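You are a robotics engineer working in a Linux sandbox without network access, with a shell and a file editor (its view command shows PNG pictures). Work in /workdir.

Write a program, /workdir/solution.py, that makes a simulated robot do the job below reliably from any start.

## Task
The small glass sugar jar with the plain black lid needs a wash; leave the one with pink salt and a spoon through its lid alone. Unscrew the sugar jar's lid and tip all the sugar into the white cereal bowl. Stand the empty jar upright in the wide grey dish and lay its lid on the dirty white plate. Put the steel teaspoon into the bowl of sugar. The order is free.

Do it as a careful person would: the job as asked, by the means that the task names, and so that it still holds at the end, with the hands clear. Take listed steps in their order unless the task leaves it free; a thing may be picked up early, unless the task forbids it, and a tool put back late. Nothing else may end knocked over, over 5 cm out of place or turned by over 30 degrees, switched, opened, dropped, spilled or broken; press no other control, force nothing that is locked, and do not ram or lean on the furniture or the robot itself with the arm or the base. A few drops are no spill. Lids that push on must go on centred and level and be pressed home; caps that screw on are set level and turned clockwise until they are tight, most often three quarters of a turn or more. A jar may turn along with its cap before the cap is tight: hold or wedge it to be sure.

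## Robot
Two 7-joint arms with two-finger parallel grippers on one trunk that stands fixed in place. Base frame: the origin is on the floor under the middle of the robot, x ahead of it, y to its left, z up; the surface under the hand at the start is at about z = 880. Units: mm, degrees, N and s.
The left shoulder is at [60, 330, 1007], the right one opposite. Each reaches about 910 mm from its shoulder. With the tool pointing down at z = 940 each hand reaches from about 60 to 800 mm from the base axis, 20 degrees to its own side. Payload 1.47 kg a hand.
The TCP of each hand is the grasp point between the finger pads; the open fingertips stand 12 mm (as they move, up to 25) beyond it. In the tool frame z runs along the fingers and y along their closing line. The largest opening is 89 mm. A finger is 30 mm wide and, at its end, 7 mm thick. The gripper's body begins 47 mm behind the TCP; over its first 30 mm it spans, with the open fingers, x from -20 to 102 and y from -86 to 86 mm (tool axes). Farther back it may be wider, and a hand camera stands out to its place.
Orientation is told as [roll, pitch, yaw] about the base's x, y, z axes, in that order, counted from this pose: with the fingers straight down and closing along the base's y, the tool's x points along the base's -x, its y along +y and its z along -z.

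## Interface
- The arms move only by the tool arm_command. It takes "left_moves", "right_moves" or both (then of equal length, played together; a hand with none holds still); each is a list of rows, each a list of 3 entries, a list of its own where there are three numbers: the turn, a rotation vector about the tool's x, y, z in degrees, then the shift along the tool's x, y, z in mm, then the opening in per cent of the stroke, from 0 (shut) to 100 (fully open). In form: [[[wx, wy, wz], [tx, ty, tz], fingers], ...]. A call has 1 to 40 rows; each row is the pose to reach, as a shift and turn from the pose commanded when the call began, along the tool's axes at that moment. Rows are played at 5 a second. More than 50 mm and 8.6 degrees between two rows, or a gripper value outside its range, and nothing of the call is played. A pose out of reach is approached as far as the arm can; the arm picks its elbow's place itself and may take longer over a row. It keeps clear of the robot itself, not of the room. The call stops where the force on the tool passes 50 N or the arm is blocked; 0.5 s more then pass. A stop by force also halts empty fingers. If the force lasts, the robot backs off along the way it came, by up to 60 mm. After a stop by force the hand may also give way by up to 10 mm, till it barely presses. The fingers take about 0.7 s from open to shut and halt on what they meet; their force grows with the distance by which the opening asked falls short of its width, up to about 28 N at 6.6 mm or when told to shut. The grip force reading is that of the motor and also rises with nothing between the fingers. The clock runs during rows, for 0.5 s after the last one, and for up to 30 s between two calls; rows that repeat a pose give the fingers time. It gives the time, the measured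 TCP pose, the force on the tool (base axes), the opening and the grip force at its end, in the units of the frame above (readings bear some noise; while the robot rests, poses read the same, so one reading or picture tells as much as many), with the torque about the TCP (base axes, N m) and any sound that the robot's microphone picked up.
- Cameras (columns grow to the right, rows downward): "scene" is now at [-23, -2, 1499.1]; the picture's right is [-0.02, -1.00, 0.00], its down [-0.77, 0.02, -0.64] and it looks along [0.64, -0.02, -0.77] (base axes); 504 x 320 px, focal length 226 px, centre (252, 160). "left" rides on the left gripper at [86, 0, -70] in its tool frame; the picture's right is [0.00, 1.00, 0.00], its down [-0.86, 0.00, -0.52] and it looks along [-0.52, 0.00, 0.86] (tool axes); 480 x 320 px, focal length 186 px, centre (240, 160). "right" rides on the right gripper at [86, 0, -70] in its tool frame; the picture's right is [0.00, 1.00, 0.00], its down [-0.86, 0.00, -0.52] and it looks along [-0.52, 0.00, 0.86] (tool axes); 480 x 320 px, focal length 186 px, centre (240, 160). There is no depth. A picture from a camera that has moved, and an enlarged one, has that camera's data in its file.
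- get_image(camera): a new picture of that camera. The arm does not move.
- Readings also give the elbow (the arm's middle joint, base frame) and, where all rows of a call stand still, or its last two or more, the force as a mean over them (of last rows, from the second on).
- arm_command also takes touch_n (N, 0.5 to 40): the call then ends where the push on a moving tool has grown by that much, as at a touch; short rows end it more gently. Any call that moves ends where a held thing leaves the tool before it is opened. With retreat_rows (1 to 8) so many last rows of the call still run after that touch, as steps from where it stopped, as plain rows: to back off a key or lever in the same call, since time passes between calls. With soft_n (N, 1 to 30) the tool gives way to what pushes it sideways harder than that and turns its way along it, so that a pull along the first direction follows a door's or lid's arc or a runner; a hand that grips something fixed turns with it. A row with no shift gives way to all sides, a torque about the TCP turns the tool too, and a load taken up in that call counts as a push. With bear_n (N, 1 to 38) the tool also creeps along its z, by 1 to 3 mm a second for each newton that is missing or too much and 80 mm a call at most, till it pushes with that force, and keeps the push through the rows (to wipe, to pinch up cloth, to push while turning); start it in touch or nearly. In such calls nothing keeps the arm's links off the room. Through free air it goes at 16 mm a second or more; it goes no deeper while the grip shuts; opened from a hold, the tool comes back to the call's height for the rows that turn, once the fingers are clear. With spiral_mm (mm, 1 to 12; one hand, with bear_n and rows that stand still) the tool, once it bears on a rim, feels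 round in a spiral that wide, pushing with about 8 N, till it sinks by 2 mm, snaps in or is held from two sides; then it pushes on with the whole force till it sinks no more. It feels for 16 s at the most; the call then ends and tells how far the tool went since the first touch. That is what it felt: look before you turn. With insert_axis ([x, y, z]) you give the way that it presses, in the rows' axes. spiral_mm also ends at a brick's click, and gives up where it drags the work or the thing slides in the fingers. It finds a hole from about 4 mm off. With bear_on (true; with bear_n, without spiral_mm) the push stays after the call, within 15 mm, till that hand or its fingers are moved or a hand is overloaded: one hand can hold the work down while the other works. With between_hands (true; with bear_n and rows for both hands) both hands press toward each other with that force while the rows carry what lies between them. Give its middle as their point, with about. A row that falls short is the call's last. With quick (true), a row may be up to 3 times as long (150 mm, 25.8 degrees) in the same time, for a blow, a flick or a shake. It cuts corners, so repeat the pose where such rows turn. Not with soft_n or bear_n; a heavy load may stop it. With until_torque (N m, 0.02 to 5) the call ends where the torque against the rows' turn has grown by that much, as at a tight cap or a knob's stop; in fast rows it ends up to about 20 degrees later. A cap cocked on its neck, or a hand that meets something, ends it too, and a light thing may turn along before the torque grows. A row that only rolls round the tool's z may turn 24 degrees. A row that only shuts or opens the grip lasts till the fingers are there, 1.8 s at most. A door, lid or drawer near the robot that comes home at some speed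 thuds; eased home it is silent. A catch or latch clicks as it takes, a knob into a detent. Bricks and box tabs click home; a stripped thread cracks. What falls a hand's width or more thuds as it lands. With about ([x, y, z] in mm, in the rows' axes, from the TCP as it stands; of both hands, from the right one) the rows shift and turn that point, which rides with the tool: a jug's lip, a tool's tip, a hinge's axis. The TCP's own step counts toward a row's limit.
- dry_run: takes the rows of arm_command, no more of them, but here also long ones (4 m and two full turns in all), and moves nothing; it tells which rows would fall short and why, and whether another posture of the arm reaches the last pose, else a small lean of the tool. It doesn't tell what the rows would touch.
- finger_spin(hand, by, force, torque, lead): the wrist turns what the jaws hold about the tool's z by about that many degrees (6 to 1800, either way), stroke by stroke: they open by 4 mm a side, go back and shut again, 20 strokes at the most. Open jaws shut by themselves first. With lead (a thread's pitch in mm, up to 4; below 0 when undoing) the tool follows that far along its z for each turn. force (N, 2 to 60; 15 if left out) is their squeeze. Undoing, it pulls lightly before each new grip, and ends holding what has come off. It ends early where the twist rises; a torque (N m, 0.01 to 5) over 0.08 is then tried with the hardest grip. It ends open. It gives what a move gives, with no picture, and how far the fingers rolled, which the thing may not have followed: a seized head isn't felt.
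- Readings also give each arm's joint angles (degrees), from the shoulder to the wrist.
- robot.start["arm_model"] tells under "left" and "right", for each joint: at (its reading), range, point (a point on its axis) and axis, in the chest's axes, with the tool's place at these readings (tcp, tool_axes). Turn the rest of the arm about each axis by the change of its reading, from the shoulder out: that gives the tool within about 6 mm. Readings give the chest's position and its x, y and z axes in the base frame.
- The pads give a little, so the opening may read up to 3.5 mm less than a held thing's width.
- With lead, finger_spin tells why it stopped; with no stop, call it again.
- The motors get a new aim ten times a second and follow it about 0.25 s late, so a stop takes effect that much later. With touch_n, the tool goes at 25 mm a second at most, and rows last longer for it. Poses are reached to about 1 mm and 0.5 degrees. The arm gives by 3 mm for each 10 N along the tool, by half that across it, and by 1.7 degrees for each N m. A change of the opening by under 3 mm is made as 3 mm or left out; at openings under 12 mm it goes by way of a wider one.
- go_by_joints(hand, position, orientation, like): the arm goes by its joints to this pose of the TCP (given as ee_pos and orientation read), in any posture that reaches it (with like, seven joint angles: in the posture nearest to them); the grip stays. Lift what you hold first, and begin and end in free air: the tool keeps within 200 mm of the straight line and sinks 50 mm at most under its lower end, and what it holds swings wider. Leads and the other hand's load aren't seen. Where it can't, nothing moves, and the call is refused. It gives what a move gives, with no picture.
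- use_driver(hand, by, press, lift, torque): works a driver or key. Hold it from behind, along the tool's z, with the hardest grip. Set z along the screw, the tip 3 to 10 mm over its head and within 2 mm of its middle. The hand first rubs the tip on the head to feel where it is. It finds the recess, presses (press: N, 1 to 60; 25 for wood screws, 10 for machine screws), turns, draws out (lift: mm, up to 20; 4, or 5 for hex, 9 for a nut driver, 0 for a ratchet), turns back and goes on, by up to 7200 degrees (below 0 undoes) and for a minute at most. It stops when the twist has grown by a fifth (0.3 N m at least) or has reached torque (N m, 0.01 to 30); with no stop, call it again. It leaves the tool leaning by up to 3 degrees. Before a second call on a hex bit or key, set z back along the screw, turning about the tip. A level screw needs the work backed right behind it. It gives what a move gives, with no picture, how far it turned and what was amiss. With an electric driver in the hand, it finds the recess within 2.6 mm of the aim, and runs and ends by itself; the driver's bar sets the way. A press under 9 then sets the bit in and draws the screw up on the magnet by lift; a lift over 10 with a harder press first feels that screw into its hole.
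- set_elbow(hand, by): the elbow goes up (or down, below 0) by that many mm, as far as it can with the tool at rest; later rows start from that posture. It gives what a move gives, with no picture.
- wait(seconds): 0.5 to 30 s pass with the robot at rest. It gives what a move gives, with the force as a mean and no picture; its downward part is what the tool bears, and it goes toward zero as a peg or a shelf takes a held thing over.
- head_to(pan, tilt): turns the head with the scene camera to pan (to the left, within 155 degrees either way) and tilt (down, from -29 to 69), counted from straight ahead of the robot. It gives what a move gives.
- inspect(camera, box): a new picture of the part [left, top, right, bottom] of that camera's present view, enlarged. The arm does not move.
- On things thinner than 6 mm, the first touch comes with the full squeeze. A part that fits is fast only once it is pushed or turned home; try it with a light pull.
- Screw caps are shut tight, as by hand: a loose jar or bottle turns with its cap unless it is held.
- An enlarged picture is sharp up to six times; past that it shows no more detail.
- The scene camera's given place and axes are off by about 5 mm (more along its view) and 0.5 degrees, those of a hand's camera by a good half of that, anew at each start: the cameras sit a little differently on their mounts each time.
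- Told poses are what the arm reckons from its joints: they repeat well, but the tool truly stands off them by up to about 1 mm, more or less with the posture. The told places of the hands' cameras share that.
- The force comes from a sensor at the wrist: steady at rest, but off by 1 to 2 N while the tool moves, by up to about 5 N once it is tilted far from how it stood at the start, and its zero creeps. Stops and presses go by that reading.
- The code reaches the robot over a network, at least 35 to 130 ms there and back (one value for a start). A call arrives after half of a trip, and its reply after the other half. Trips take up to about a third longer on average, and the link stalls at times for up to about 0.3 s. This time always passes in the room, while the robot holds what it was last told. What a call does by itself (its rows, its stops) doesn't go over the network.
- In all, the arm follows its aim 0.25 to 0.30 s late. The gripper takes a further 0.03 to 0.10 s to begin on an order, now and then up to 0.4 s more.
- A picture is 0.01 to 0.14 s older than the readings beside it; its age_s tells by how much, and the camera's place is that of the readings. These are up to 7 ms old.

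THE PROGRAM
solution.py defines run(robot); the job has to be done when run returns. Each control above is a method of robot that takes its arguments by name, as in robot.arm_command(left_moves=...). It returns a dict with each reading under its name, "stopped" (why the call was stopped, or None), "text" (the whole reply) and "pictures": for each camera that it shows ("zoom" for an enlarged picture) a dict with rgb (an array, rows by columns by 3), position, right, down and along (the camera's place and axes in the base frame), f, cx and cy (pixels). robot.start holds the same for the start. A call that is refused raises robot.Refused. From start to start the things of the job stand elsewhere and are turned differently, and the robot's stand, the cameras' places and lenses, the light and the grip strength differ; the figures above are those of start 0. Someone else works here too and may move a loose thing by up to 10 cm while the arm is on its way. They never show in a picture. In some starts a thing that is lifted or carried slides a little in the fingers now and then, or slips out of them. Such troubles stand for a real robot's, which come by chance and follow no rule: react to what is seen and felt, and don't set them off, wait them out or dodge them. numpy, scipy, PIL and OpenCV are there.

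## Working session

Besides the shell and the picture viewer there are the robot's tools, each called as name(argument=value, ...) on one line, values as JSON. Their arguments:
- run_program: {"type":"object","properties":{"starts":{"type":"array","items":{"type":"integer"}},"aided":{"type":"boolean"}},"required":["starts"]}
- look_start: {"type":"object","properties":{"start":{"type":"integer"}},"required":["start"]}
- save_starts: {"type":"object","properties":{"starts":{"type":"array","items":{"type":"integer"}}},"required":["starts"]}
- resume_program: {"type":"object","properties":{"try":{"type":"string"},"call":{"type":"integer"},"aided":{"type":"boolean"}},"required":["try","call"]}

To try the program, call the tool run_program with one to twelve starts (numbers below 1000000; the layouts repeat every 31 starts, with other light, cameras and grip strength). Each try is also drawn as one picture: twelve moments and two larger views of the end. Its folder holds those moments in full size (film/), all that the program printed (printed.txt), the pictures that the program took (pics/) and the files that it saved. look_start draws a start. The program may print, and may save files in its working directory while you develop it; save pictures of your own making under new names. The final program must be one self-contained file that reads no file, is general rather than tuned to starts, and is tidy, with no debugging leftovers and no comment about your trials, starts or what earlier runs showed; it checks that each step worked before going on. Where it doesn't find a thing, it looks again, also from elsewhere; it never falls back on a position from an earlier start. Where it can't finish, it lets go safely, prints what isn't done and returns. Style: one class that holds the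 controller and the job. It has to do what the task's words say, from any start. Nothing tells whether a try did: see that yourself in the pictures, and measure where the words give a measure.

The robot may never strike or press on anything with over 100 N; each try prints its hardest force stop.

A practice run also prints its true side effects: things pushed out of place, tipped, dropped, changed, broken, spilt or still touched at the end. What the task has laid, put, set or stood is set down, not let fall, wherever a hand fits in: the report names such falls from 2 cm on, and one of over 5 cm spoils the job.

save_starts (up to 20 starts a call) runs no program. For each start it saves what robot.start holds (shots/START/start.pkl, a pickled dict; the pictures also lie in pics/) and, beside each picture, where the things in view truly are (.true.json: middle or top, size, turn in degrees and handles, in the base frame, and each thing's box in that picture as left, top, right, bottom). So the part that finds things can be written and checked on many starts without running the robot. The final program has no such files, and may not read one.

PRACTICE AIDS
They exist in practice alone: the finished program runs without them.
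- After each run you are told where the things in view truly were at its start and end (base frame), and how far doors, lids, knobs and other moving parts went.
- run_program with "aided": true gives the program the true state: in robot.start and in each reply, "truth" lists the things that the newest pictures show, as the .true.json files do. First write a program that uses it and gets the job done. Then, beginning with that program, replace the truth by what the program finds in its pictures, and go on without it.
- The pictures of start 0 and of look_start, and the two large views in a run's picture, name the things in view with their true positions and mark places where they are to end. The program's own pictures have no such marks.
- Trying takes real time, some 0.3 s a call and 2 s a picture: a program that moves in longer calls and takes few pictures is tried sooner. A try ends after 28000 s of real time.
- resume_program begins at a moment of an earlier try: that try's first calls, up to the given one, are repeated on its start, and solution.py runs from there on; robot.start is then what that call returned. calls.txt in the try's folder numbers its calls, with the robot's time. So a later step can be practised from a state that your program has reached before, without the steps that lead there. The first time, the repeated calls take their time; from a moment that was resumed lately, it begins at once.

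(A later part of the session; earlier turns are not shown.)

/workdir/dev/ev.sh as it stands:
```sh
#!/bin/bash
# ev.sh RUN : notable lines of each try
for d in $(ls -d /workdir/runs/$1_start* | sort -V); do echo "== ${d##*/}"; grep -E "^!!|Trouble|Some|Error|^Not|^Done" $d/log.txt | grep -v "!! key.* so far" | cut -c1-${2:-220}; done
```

run_program(starts=[159,163,156,148,134,135,136,137,138,139,140,141])

```text
start 159: the program ran to its end; ended at 261 s after 177 calls; force stops 0; side effects: none; picture: runs/031_start159/film.png
truly, at the start (base frame, mm): sugar jar middle [294.0, -153.0, 932.0], turned -144.0 degrees; cereal bowl middle [476.0, -91.0, 914.0], turned 161.0 degrees; pasta bowl middle [341.0, -376.0, 902.0], turned -102.0 degrees; sugar jar lid middle [294.0, -153.0, 981.0], turned -144.0 degrees; lunch plate middle [547.0, 165.0, 890.0], turned -19.0 degrees; teaspoon middle [623.0, -137.0, 887.0], turned -106.0 degrees; lid middle [530.0, 338.0, 996.0], turned -60.0 degrees; juice box middle [530.0, 338.0, 939.0], turned -60.0 degrees
truly, at the end (base frame, mm): sugar jar middle [341.0, -384.0, 939.0], turned -166.0 degrees; cereal bowl middle [476.0, -91.0, 914.0], turned 161.0 degrees; pasta bowl middle [341.0, -376.0, 902.0], turned -102.0 degrees; sugar jar lid middle [551.0, 167.0, 896.0], turned -164.0 degrees; lunch plate middle [547.0, 165.0, 890.0], turned -19.0 degrees; teaspoon middle [445.0, -84.0, 929.0], turned -14.0 degrees; lid middle [530.0, 338.0, 996.0], turned -60.0 degrees; steel pot clip middle [705.0, -687.0, 1259.0], turned -90.0 degrees; frother plunger middle [705.0, -714.0, 1232.0], turned -90.0 degrees; juice box middle [530.0, 338.0, 939.0], turned -60.0 degrees
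truly, parts that move: toaster browning dial turns from 0 (shut) to 250 (open) degrees: 100 at the start, 100 to 100 on the way, 100 at the end; toaster lever slides from 0 (shut) to 76 (open) mm: -0 at the start, -0 to -0 on the way, -0 at the end; tea drawer slides from 0 (shut) to 420 (open) mm: 0 at the start, 0 to 0 on the way, 0 at the end; cutlery drawer slides from 0 (shut) to 420 (open) mm: 0 at the start, 0 to 0 on the way, 0 at the end; kettle switch turns from 0 (shut) to 14 (open) degrees: 0 at the start, 0 to 0 on the way, 0 at the end; kettle lid turns from 0 (shut) to 82 (open) degrees: -0 at the start, -0 to -0 on the way, -0 at the end; spray bottle trigger turns from 0 (shut) to 20 (open) degrees: -0 at the start, -0 to -0 on the way, -0 at the end; utensil drawer slides from 0 (shut) to 420 (open) mm: 0 at the start, 0 to 0 on the way, 0 at the end

start 163: the program ran to its end; ended at 301 s after 203 calls; force stops 0; side effects: none; picture: runs/031_start163/film.png
truly, at the start (base frame, mm): sugar jar middle [620.0, -96.0, 932.0], turned 9.0 degrees; cereal bowl middle [459.0, 116.0, 914.0], turned -106.0 degrees; pasta bowl middle [464.0, -447.0, 902.0], turned 88.0 degrees; sugar jar lid middle [620.0, -96.0, 981.0], turned 9.0 degrees; lunch plate middle [722.0, 260.0, 890.0], turned 98.0 degrees; teaspoon middle [680.0, -172.0, 887.0], turned 2.0 degrees
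truly, at the end (base frame, mm): sugar jar middle [462.0, -454.0, 939.0], turned -55.0 degrees; cereal bowl middle [459.0, 116.0, 914.0], turned -106.0 degrees; pasta bowl middle [464.0, -447.0, 902.0], turned 89.0 degrees; sugar jar lid middle [719.0, 263.0, 896.0], turned 33.0 degrees; lunch plate middle [722.0, 260.0, 890.0], turned 98.0 degrees; teaspoon middle [449.0, 146.0, 928.0], turned -77.0 degrees; lid middle [630.0, 438.0, 996.0], turned -60.0 degrees
truly, parts that move: kettle lid turns from 0 (shut) to 82 (open) degrees: -0 at the start, -0 to -0 on the way, -0 at the end; toaster browning dial turns from 0 (shut) to 250 (open) degrees: 100 at the start, 100 to 100 on the way, 100 at the end; toaster lever slides from 0 (shut) to 76 (open) mm: -0 at the start, -0 to -0 on the way, -0 at the end; kettle switch turns from 0 (shut) to 14 (open) degrees: 0 at the start, 0 to 0 on the way, 0 at the end; tea drawer slides from 0 (shut) to 420 (open) mm: 0 at the start, 0 to 0 on the way, 0 at the end; spray bottle trigger turns from 0 (shut) to 20 (open) degrees: -0 at the start, -0 to -0 on the way, -0 at the end; cutlery drawer slides from 0 (shut) to 420 (open) mm: 0 at the start, 0 to 0 on the way, 0 at the end; utensil drawer slides from 0 (shut) to 420 (open) mm: 0 at the start, 0 to 0 on the way, 0 at the end

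start 156: the program ran to its end; ended at 262 s after 179 calls; force stops 0; side effects: none; picture: runs/031_start156/film.png
truly, at the start (base frame, mm): sugar jar middle [607.0, -54.0, 932.0], turned 29.0 degrees; cereal bowl middle [316.0, 156.0, 914.0], turned -94.0 degrees; pasta bowl middle [351.0, -406.0, 902.0], turned 83.0 degrees; sugar jar lid middle [607.0, -54.0, 981.0], turned 29.0 degrees; lunch plate middle [593.0, 208.0, 890.0], turned 119.0 degrees; teaspoon middle [604.0, -167.0, 887.0], turned 175.0 degrees; sponge middle [550.0, -305.0, 896.0]
truly, at the end (base frame, mm): sugar jar middle [352.0, -403.0, 939.0], turned 51.0 degrees; cereal bowl middle [316.0, 156.0, 914.0], turned -94.0 degrees; pasta bowl middle [351.0, -406.0, 902.0], turned 83.0 degrees; sugar jar lid middle [590.0, 208.0, 896.0], turned -27.0 degrees; lunch plate middle [593.0, 208.0, 890.0], turned 119.0 degrees; teaspoon middle [340.0, 167.0, 927.0], turned -143.0 degrees; lid middle [530.0, 438.0, 996.0], turned -60.0 degrees; steel pot clip middle [705.0, -587.0, 1259.0], turned -90.0 degrees; frother plunger middle [705.0, -614.0, 1232.0], turned -90.0 degrees; cutlery caddy middle [717.0, -618.0, 1212.0], turned -90.0 degrees; juice box middle [530.0, 438.0, 939.0], turned -60.0 degrees; plastic spoon middle [741.0, -604.0, 1234.0], turned 10.0 degrees
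truly, parts that move: kettle lid turns from 0 (shut) to 82 (open) degrees: -0 at the start, -0 to -0 on the way, -0 at the end; spray bottle trigger turns from 0 (shut) to 20 (open) degrees: -0 at the start, -0 to -0 on the way, -0 at the end; kettle switch turns from 0 (shut) to 14 (open) degrees: 0 at the start, 0 to 0 on the way, 0 at the end; tea drawer slides from 0 (shut) to 420 (open) mm: 0 at the start, 0 to 0 on the way, 0 at the end; cutlery drawer slides from 0 (shut) to 420 (open) mm: 0 at the start, 0 to 0 on the way, 0 at the end; utensil drawer slides from 0 (shut) to 420 (open) mm: 0 at the start, 0 to 0 on the way, 0 at the end

start 148: the program ran to its end; ended at 320 s after 222 calls; force stops 0; side effects: none; picture: runs/031_start148/film.png
truly, at the start (base frame, mm): sugar jar middle [558.0, -133.0, 932.0], turned 55.0 degrees; cereal bowl middle [405.0, -78.0, 914.0], turned 87.0 degrees; pasta bowl middle [398.0, -549.0, 902.0], turned 72.0 degrees; sugar jar lid middle [558.0, -133.0, 981.0], turned 55.0 degrees; lunch plate middle [605.0, 250.0, 890.0], turned -90.0 degrees; teaspoon middle [580.0, -222.0, 887.0], turned 2.0 degrees; kettle lid middle [841.0, 164.0, 1095.0], turned to -0.0 degrees (shut 0.0, open 82.0); lid middle [530.0, 388.0, 996.0], turned -60.0 degrees; kettle switch middle [743.0, 112.0, 918.0], turned to 0.0 degrees (shut 0.0, open 14.0)
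truly, at the end (base frame, mm): sugar jar middle [394.0, -557.0, 939.0], turned 22.0 degrees; cereal bowl middle [405.0, -78.0, 914.0], turned 87.0 degrees; pasta bowl middle [398.0, -549.0, 902.0], turned 72.0 degrees; sugar jar lid middle [614.0, 253.0, 896.0], turned 0.0 degrees; lunch plate middle [605.0, 250.0, 890.0], turned -90.0 degrees; teaspoon middle [389.0, -58.0, 926.0], turned -57.0 degrees; lid middle [530.0, 388.0, 996.0], turned -60.0 degrees; steel pot clip middle [705.0, -638.0, 1259.0], turned -90.0 degrees; frother plunger middle [705.0, -664.0, 1232.0], turned -90.0 degrees; juice box middle [530.0, 388.0, 939.0], turned -60.0 degrees
truly, parts that move: kettle lid turns from 0 (shut) to 82 (open) degrees: -0 at the start, -0 to -0 on the way, -0 at the end; kettle switch turns from 0 (shut) to 14 (open) degrees: 0 at the start, 0 to 0 on the way, 0 at the end; toaster browning dial turns from 0 (shut) to 250 (open) degrees: 100 at the start, 100 to 100 on the way, 100 at the end; toaster lever slides from 0 (shut) to 76 (open) mm: -0 at the start, -0 to -0 on the way, -0 at the end; tea drawer slides from 0 (shut) to 420 (open) mm: 0 at the start, 0 to 0 on the way, 0 at the end; spray bottle trigger turns from 0 (shut) to 20 (open) degrees: -0 at the start, -0 to -0 on the way, -0 at the end; cutlery drawer slides from 0 (shut) to 420 (open) mm: 0 at the start, 0 to 0 on the way, 0 at the end; utensil drawer slides from 0 (shut) to 420 (open) mm: 0 at the start, 0 to 0 on the way, 0 at the end

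start 134: the program ran to its end; ended at 268 s after 189 calls; force stops 0; side effects: none; picture: runs/031_start134/film.png
truly, at the start (base frame, mm): sugar jar middle [528.0, 34.0, 932.0], turned 84.0 degrees; cereal bowl middle [465.0, 253.0, 914.0], turned -170.0 degrees; pasta bowl middle [441.0, -250.0, 902.0], turned 86.0 degrees; sugar jar lid middle [528.0, 34.0, 981.0], turned 84.0 degrees; lunch plate middle [697.0, 277.0, 890.0], turned -86.0 degrees; teaspoon middle [656.0, -24.0, 887.0], turned -58.0 degrees; lid middle [630.0, 438.0, 996.0], turned -60.0 degrees
truly, at the end (base frame, mm): sugar jar middle [442.0, -251.0, 939.0], turned 59.0 degrees; cereal bowl middle [465.0, 253.0, 914.0], turned -170.0 degrees; pasta bowl middle [441.0, -250.0, 902.0], turned 86.0 degrees; sugar jar lid middle [698.0, 277.0, 896.0], turned 130.0 degrees; lunch plate middle [697.0, 277.0, 890.0], turned -86.0 degrees; teaspoon middle [493.0, 252.0, 928.0], turned -179.0 degrees; lid middle [630.0, 438.0, 996.0], turned -60.0 degrees
truly, parts that move: tea drawer slides from 0 (shut) to 420 (open) mm: 0 at the start, 0 to 0 on the way, 0 at the end; kettle switch turns from 0 (shut) to 14 (open) degrees: 0 at the start, 0 to 0 on the way, 0 at the end; kettle lid turns from 0 (shut) to 82 (open) degrees: -0 at the start, -0 to -0 on the way, -0 at the end; toaster browning dial turns from 0 (shut) to 250 (open) degrees: 100 at the start, 100 to 100 on the way, 100 at the end; toaster lever slides from 0 (shut) to 76 (open) mm: -0 at the start, -0 to -0 on the way, -0 at the end; toaster cancel button slides from 0 (shut) to 2 (open) mm: -0 at the start, -0 to -0 on the way, -0 at the end; cutlery drawer slides from 0 (shut) to 420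 (open) mm: 0 at the start, 0 to 0 on the way, 0 at the end; utensil drawer slides from 0 (shut) to 420 (open) mm: 0 at the start, 0 to 0 on the way, 0 at the end

start 135: the program ran to its end; ended at 257 s after 181 calls; force stops 0; side effects: none; picture: runs/031_start135/film.png
truly, at the start (base frame, mm): sugar jar middle [362.0, -35.0, 932.0], turned 79.0 degrees; cereal bowl middle [384.0, 145.0, 914.0], turned -107.0 degrees; pasta bowl middle [479.0, -575.0, 902.0], turned 175.0 degrees; sugar jar lid middle [362.0, -35.0, 981.0], turned 79.0 degrees; lunch plate middle [625.0, 172.0, 890.0], turned -179.0 degrees; teaspoon middle [677.0, -82.0, 887.0], turned 63.0 degrees; lid middle [580.0, 338.0, 996.0], turned -60.0 degrees; juice box middle [580.0, 338.0, 939.0], turned -60.0 degrees
truly, at the end (base frame, mm): sugar jar middle [483.0, -573.0, 939.0], turned -3.0 degrees; cereal bowl middle [384.0, 145.0, 914.0], turned -107.0 degrees; pasta bowl middle [479.0, -575.0, 902.0], turned 175.0 degrees; sugar jar lid middle [624.0, 174.0, 896.0], turned -61.0 degrees; lunch plate middle [625.0, 172.0, 890.0], turned -179.0 degrees; teaspoon middle [366.0, 163.0, 926.0], turned -41.0 degrees; lid middle [580.0, 338.0, 996.0], turned -60.0 degrees
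truly, parts that move: toaster browning dial turns from 0 (shut) to 250 (open) degrees: 100 at the start, 100 to 100 on the way, 100 at the end; tea drawer slides from 0 (shut) to 420 (open) mm: 0 at the start, 0 to 0 on the way, 0 at the end; kettle switch turns from 0 (shut) to 14 (open) degrees: 0 at the start, 0 to 0 on the way, 0 at the end; toaster lever slides from 0 (shut) to 76 (open) mm: -0 at the start, -0 to -0 on the way, -0 at the end; kettle lid turns from 0 (shut) to 82 (open) degrees: -0 at the start, -0 to -0 on the way, -0 at the end; cutlery drawer slides from 0 (shut) to 420 (open) mm: 0 at the start, 0 to 0 on the way, 0 at the end; utensil drawer slides from 0 (shut) to 420 (open) mm: 0 at the start, 0 to 0 on the way, 0 at the end; spray bottle trigger turns from 0 (shut) to 20 (open) degrees: -0 at the start, -0 to -0 on the way, -0 at the end

start 136: the program ran to its end; ended at 308 s after 232 calls; force stops 0; side effects: none; picture: runs/031_start136/film.png
truly, at the start (base frame, mm): sugar jar middle [562.0, -144.0, 932.0], turned 143.0 degrees; cereal bowl middle [520.0, 16.0, 914.0], turned 161.0 degrees; pasta bowl middle [470.0, -370.0, 902.0], turned -90.0 degrees; sugar jar lid middle [562.0, -144.0, 981.0], turned 143.0 degrees; lunch plate middle [705.0, 250.0, 890.0], turned -90.0 degrees; teaspoon middle [680.0, -163.0, 887.0], turned -130.0 degrees
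truly, at the end (base frame, mm): sugar jar middle [470.0, -373.0, 939.0], turned 132.0 degrees; cereal bowl middle [520.0, 16.0, 914.0], turned 161.0 degrees; pasta bowl middle [470.0, -370.0, 902.0], turned -90.0 degrees; sugar jar lid middle [705.0, 250.0, 896.0], turned -30.0 degrees; lunch plate middle [705.0, 250.0, 890.0], turned -90.0 degrees; teaspoon middle [528.0, 42.0, 927.0], turned -108.0 degrees; lid middle [630.0, 388.0, 996.0], turned -60.0 degrees
truly, parts that move: toaster browning dial turns from 0 (shut) to 250 (open) degrees: 100 at the start, 100 to 100 on the way, 100 at the end; kettle lid turns from 0 (shut) to 82 (open) degrees: -0 at the start, -0 to -0 on the way, -0 at the end; toaster lever slides from 0 (shut) to 76 (open) mm: -0 at the start, -0 to -0 on the way, -0 at the end; kettle switch turns from 0 (shut) to 14 (open) degrees: 0 at the start, 0 to 0 on the way, 0 at the end; tea drawer slides from 0 (shut) to 420 (open) mm: 0 at the start, 0 to 0 on the way, 0 at the end; spray bottle trigger turns from 0 (shut) to 20 (open) degrees: -0 at the start, -0 to -0 on the way, -0 at the end; cutlery drawer slides from 0 (shut) to 420 (open) mm: 0 at the start, 0 to 0 on the way, 0 at the end; utensil drawer slides from 0 (shut) to 420 (open) mm: 0 at the start, 0 to 0 on the way, 0 at the end

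start 137: the program ran to its end; ended at 268 s after 188 calls; force stops 0; side effects: none; picture: runs/031_start137/film.png
truly, at the start (base frame, mm): sugar jar middle [439.0, -113.0, 932.0], turned -142.0 degrees; cereal bowl middle [713.0, -53.0, 914.0], turned 44.0 degrees; pasta bowl middle [495.0, -548.0, 902.0], turned 12.0 degrees; sugar jar lid middle [439.0, -113.0, 981.0], turned -142.0 degrees; lunch plate middle [755.0, 200.0, 890.0], turned -90.0 degrees; teaspoon middle [758.0, -219.0, 887.0], turned 178.0 degrees; lid middle [680.0, 338.0, 996.0], turned -60.0 degrees
truly, at the end (base frame, mm): sugar jar middle [496.0, -552.0, 939.0], turned -178.0 degrees; cereal bowl middle [713.0, -53.0, 914.0], turned 44.0 degrees; pasta bowl middle [495.0, -548.0, 902.0], turned 12.0 degrees; sugar jar lid middle [754.0, 197.0, 896.0], turned 98.0 degrees; lunch plate middle [755.0, 200.0, 890.0], turned -90.0 degrees; teaspoon middle [738.0, -53.0, 927.0], turned -179.0 degrees
truly, parts that move: tea drawer slides from 0 (shut) to 420 (open) mm: 0 at the start, 0 to 0 on the way, 0 at the end; kettle switch turns from 0 (shut) to 14 (open) degrees: 0 at the start, 0 to 0 on the way, 0 at the end; toaster browning dial turns from 0 (shut) to 250 (open) degrees: 100 at the start, 100 to 100 on the way, 100 at the end; kettle lid turns from 0 (shut) to 82 (open) degrees: -0 at the start, -0 to -0 on the way, -0 at the end; toaster lever slides from 0 (shut) to 76 (open) mm: -0 at the start, -0 to -0 on the way, -0 at the end; spray bottle trigger turns from 0 (shut) to 20 (open) degrees: -0 at the start, -0 to -0 on the way, -0 at the end; cutlery drawer slides from 0 (shut) to 420 (open) mm: 0 at the start, 0 to 0 on the way,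 0 at the end; utensil drawer slides from 0 (shut) to 420 (open) mm: 0 at the start, 0 to 0 on the way, 0 at the end

start 138: the program ran to its end; ended at 267 s after 187 calls; force stops 0; side effects: none; picture: runs/031_start138/film.png
truly, at the start (base frame, mm): sugar jar middle [388.0, -167.0, 932.0], turned -59.0 degrees; cereal bowl middle [385.0, 221.0, 914.0], turned -131.0 degrees; pasta bowl middle [358.0, -464.0, 902.0], turned -85.0 degrees; sugar jar lid middle [388.0, -167.0, 981.0], turned -59.0 degrees; lunch plate middle [605.0, 250.0, 890.0], turned -90.0 degrees; teaspoon middle [531.0, -22.0, 887.0], turned -105.0 degrees; sponge middle [550.0, -355.0, 896.0]; plastic beaker middle [645.0, -454.0, 977.0], turned -90.0 degrees; plastic beaker middle [645.0, -454.0, 943.0], turned -90.0 degrees
truly, at the end (base frame, mm): sugar jar middle [358.0, -469.0, 939.0], turned -105.0 degrees; cereal bowl middle [385.0, 221.0, 914.0], turned -131.0 degrees; pasta bowl middle [358.0, -464.0, 902.0], turned -85.0 degrees; sugar jar lid middle [602.0, 255.0, 896.0], turned 121.0 degrees; lunch plate middle [605.0, 250.0, 890.0], turned -90.0 degrees; teaspoon middle [398.0, 245.0, 927.0], turned -112.0 degrees; lid middle [530.0, 388.0, 996.0], turned -60.0 degrees; steel pot clip middle [705.0, -637.0, 1259.0], turned -90.0 degrees; frother plunger middle [705.0, -664.0, 1232.0], turned -90.0 degrees; juice box middle [530.0, 388.0, 939.0], turned -60.0 degrees; cutlery caddy middle [717.0, -668.0, 1212.0], turned -90.0 degrees
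truly, parts that move: toaster browning dial turns from 0 (shut) to 250 (open) degrees: 100 at the start, 100 to 100 on the way, 100 at the end; toaster lever slides from 0 (shut) to 76 (open) mm: -0 at the start, -0 to -0 on the way, -0 at the end; kettle lid turns from 0 (shut) to 82 (open) degrees: -0 at the start, -0 to -0 on the way, -0 at the end; tea drawer slides from 0 (shut) to 420 (open) mm: 0 at the start, 0 to 0 on the way, 0 at the end; cutlery drawer slides from 0 (shut) to 420 (open) mm: 0 at the start, 0 to 0 on the way, 0 at the end; kettle switch turns from 0 (shut) to 14 (open) degrees: 0 at the start, 0 to 0 on the way, 0 at the end; utensil drawer slides from 0 (shut) to 420 (open) mm: 0 at the start, 0 to 0 on the way, 0 at the end; spray bottle trigger turns from 0 (shut) to 20 (open) degrees: -0 at the start, -0 to -0 on the way, -0 at the end

start 139: the program ran to its end; ended at 259 s after 183 calls; force stops 0; side effects: none; picture: runs/031_start139/film.png
truly, at the start (base frame, mm): sugar jar middle [421.0, -80.0, 932.0], turned 146.0 degrees; cereal bowl middle [687.0, -86.0, 914.0], turned 69.0 degrees; pasta bowl middle [457.0, -436.0, 902.0], turned 6.0 degrees; sugar jar lid middle [421.0, -80.0, 981.0], turned 146.0 degrees; lunch plate middle [604.0, 153.0, 890.0], turned -92.0 degrees; teaspoon middle [639.0, -233.0, 887.0], turned 167.0 degrees
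truly, at the end (base frame, mm): sugar jar middle [460.0, -442.0, 939.0], turned 90.0 degrees; cereal bowl middle [687.0, -86.0, 914.0], turned 69.0 degrees; pasta bowl middle [457.0, -436.0, 902.0], turned 6.0 degrees; sugar jar lid middle [606.0, 154.0, 896.0], turned 157.0 degrees; lunch plate middle [604.0, 153.0, 890.0], turned -92.0 degrees; teaspoon middle [676.0, -63.0, 927.0], turned -78.0 degrees; lid middle [630.0, 338.0, 996.0], turned -60.0 degrees
truly, parts that move: tea drawer slides from 0 (shut) to 420 (open) mm: 0 at the start, 0 to 0 on the way, 0 at the end; kettle switch turns from 0 (shut) to 14 (open) degrees: 0 at the start, 0 to 0 on the way, 0 at the end; toaster browning dial turns from 0 (shut) to 250 (open) degrees: 100 at the start, 100 to 100 on the way, 100 at the end; kettle lid turns from 0 (shut) to 82 (open) degrees: -0 at the start, -0 to -0 on the way, -0 at the end; toaster lever slides from 0 (shut) to 76 (open) mm: -0 at the start, -0 to -0 on the way, -0 at the end; spray bottle trigger turns from 0 (shut) to 20 (open) degrees: -0 at the start, -0 to -0 on the way, -0 at the end; cutlery drawer slides from 0 (shut) to 420 (open) mm: 0 at the start, 0 to 0 on the way, 0 at the end; utensil drawer slides from 0 (shut) to 420 (open) mm: 0 at the start, 0 to 0 on the way, 0 at the end

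start 140: the program ran to its end; ended at 278 s after 193 calls; force stops 4, the hardest at 71 N; side effects: none; picture: runs/031_start140/film.png
truly, at the start (base frame, mm): sugar jar middle [549.0, 61.0, 932.0], turned 168.0 degrees; cereal bowl middle [320.0, 257.0, 914.0], turned 39.0 degrees; pasta bowl middle [354.0, -453.0, 902.0], turned -94.0 degrees; sugar jar lid middle [549.0, 61.0, 981.0], turned 168.0 degrees; lunch plate middle [605.0, 300.0, 890.0], turned -90.0 degrees; teaspoon middle [622.0, -61.0, 887.0], turned -76.0 degrees; sponge middle [550.0, -305.0, 896.0]; plastic beaker middle [645.0, -404.0, 977.0], turned -90.0 degrees; lid middle [530.0, 438.0, 996.0], turned -60.0 degrees; plastic beaker middle [645.0, -404.0, 943.0], turned -90.0 degrees
truly, at the end (base frame, mm): sugar jar middle [353.0, -449.0, 939.0], turned 164.0 degrees; cereal bowl middle [320.0, 257.0, 914.0], turned 39.0 degrees; pasta bowl middle [354.0, -453.0, 902.0], turned -94.0 degrees; sugar jar lid middle [606.0, 302.0, 896.0], turned 8.0 degrees; lunch plate middle [605.0, 300.0, 890.0], turned -90.0 degrees; teaspoon middle [308.0, 280.0, 927.0], turned -59.0 degrees; lid middle [530.0, 438.0, 996.0], turned -60.0 degrees; steel pot clip middle [705.0, -587.0, 1259.0], turned -90.0 degrees; frother plunger middle [705.0, -614.0, 1232.0], turned -90.0 degrees; cutlery caddy middle [717.0, -618.0, 1212.0], turned -90.0 degrees; plastic spoon middle [741.0, -604.0, 1234.0], turned 10.0 degrees; juice box middle [530.0, 438.0, 939.0], turned -60.0 degrees
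truly, parts that move: toaster browning dial turns from 0 (shut) to 250 (open) degrees: 100 at the start, 100 to 100 on the way, 100 at the end; kettle lid turns from 0 (shut) to 82 (open) degrees: -0 at the start, -0 to -0 on the way, -0 at the end; spray bottle trigger turns from 0 (shut) to 20 (open) degrees: -0 at the start, -0 to -0 on the way, -0 at the end; kettle switch turns from 0 (shut) to 14 (open) degrees: 0 at the start, 0 to 0 on the way, 0 at the end; tea drawer slides from 0 (shut) to 420 (open) mm: 0 at the start, 0 to 0 on the way, 0 at the end; toaster lever slides from 0 (shut) to 76 (open) mm: -0 at the start, -0 to -0 on the way, -0 at the end; cutlery drawer slides from 0 (shut) to 420 (open) mm: 0 at the start, 0 to 0 on the way, 0 at the end; utensil drawer slides from 0 (shut) to 420 (open) mm: 0 at the start, 0 to 0 on the way, 0 at the end

start 141: the program ran to its end; ended at 378 s after 252 calls; force stops 0; side effects: none; picture: runs/031_start141/film.png
truly, at the start (base frame, mm): sugar jar middle [415.0, -138.0, 932.0], turned 96.0 degrees; cereal bowl middle [417.0, 156.0, 914.0], turned 104.0 degrees; pasta bowl middle [450.0, -580.0, 902.0], turned -11.0 degrees; sugar jar lid middle [415.0, -138.0, 981.0], turned 96.0 degrees; lunch plate middle [705.0, 250.0, 890.0], turned -90.0 degrees; teaspoon middle [718.0, -139.0, 887.0], turned 13.0 degrees
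truly, at the end (base frame, mm): sugar jar middle [456.0, -566.0, 939.0], turned 20.0 degrees; cereal bowl middle [417.0, 156.0, 914.0], turned 104.0 degrees; pasta bowl middle [450.0, -580.0, 902.0], turned -11.0 degrees; sugar jar lid middle [697.0, 253.0, 896.0], turned -16.0 degrees; lunch plate middle [705.0, 250.0, 890.0], turned -90.0 degrees; teaspoon middle [397.0, 142.0, 927.0], turned 40.0 degrees; lid middle [630.0, 388.0, 996.0], turned -60.0 degrees
truly, parts that move: tea drawer slides from 0 (shut) to 420 (open) mm: 0 at the start, 0 to 0 on the way, 0 at the end; cutlery drawer slides from 0 (shut) to 420 (open) mm: 0 at the start, 0 to 0 on the way, 0 at the end; kettle switch turns from 0 (shut) to 14 (open) degrees: 0 at the start, 0 to 0 on the way, 0 at the end; toaster browning dial turns from 0 (shut) to 250 (open) degrees: 100 at the start, 100 to 100 on the way, 100 at the end; kettle lid turns from 0 (shut) to 82 (open) degrees: -0 at the start, -0 to -0 on the way, -0 at the end; toaster lever slides from 0 (shut) to 76 (open) mm: -0 at the start, -0 to -0 on the way, -0 at the end; utensil drawer slides from 0 (shut) to 420 (open) mm: 0 at the start, 0 to 0 on the way, 0 at the end; spray bottle trigger turns from 0 (shut) to 20 (open) degrees: -0 at the start, -0 to -0 on the way, -0 at the end
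```

```bash
cd /workdir && bash dev/ev.sh 031 160 | grep -v handle | head -70
```

```text
== 031_start134
Done 267.9
== 031_start135
Done 257.1
== 031_start136
Trouble: the right hand missed the spoon.
Done 307.8
== 031_start137
Done 267.6
== 031_start138
Done 266.6
== 031_start139
Done 258.6
== 031_start140
!! swing failed right [-79.7, 25.1, 54.6, 61.7, -115.4, -87.8, 82.9] [61.9, -11.8, -29.6, 137.8, 139.4, 31.3, -153.7] 
!! stopped 58.6 stopped (right hand): the force on the tool passed its limit at 50 N (the readings are from after the stop); the commanded pose is now the measu
Trouble: the right arm was stopped: stopped (right hand): the force on the tool passed its limit at 50 N (the readings are from after the stop); the commanded p
!! stopped 59.8 stopped (right hand): the force on the tool passed its limit at 71 N (the readings are from after the stop); the commanded pose is now the measu
Trouble: the right arm was stopped: stopped (right hand): the force on the tool passed its limit at 71 N (the readings are from after the stop); the commanded p
!! stopped 61.0 stopped (right hand): the force on the tool passed its limit at 54 N (the readings are from after the stop); the commanded pose is now the measu
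Trouble: the right arm was stopped: stopped (right hand): the force on the tool passed its limit at 54 N (the readings are from after the stop); the commanded p
!! stopped 62.2 stopped (right hand): the force on the tool passed its limit at 50 N (the readings are from after the stop); the commanded pose is now the measu
Trouble: the right arm was stopped: stopped (right hand): the force on the tool passed its limit at 50 N (the readings are from after the stop); the commanded p
Done 277.3
== 031_start141
Trouble: the jar slid down in the right hand.
!! stopped 311.1 stopped in row 10 (right hand): the held thing left the tool; the commanded pose is now the measured one
Trouble: the spoon slipped out of the right hand.
Done 377.5
== 031_start148
Done 319.4
== 031_start156
Done 261.8
== 031_start159
Done 260.2
== 031_start163
Done 300.3
```

```bash
cd /workdir; wc -l src/*.py; ls runs | tail -14
```

```text
  165 src/a_head.py
  188 src/b_model.py
  135 src/c_move.py
  298 src/d_see.py
  487 src/e_job.py
 1273 total
030_start133
030_start151
031_start134
031_start135
031_start136
031_start137
031_start138
031_start139
031_start140
031_start141
031_start148
031_start156
031_start159
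031_start163
```

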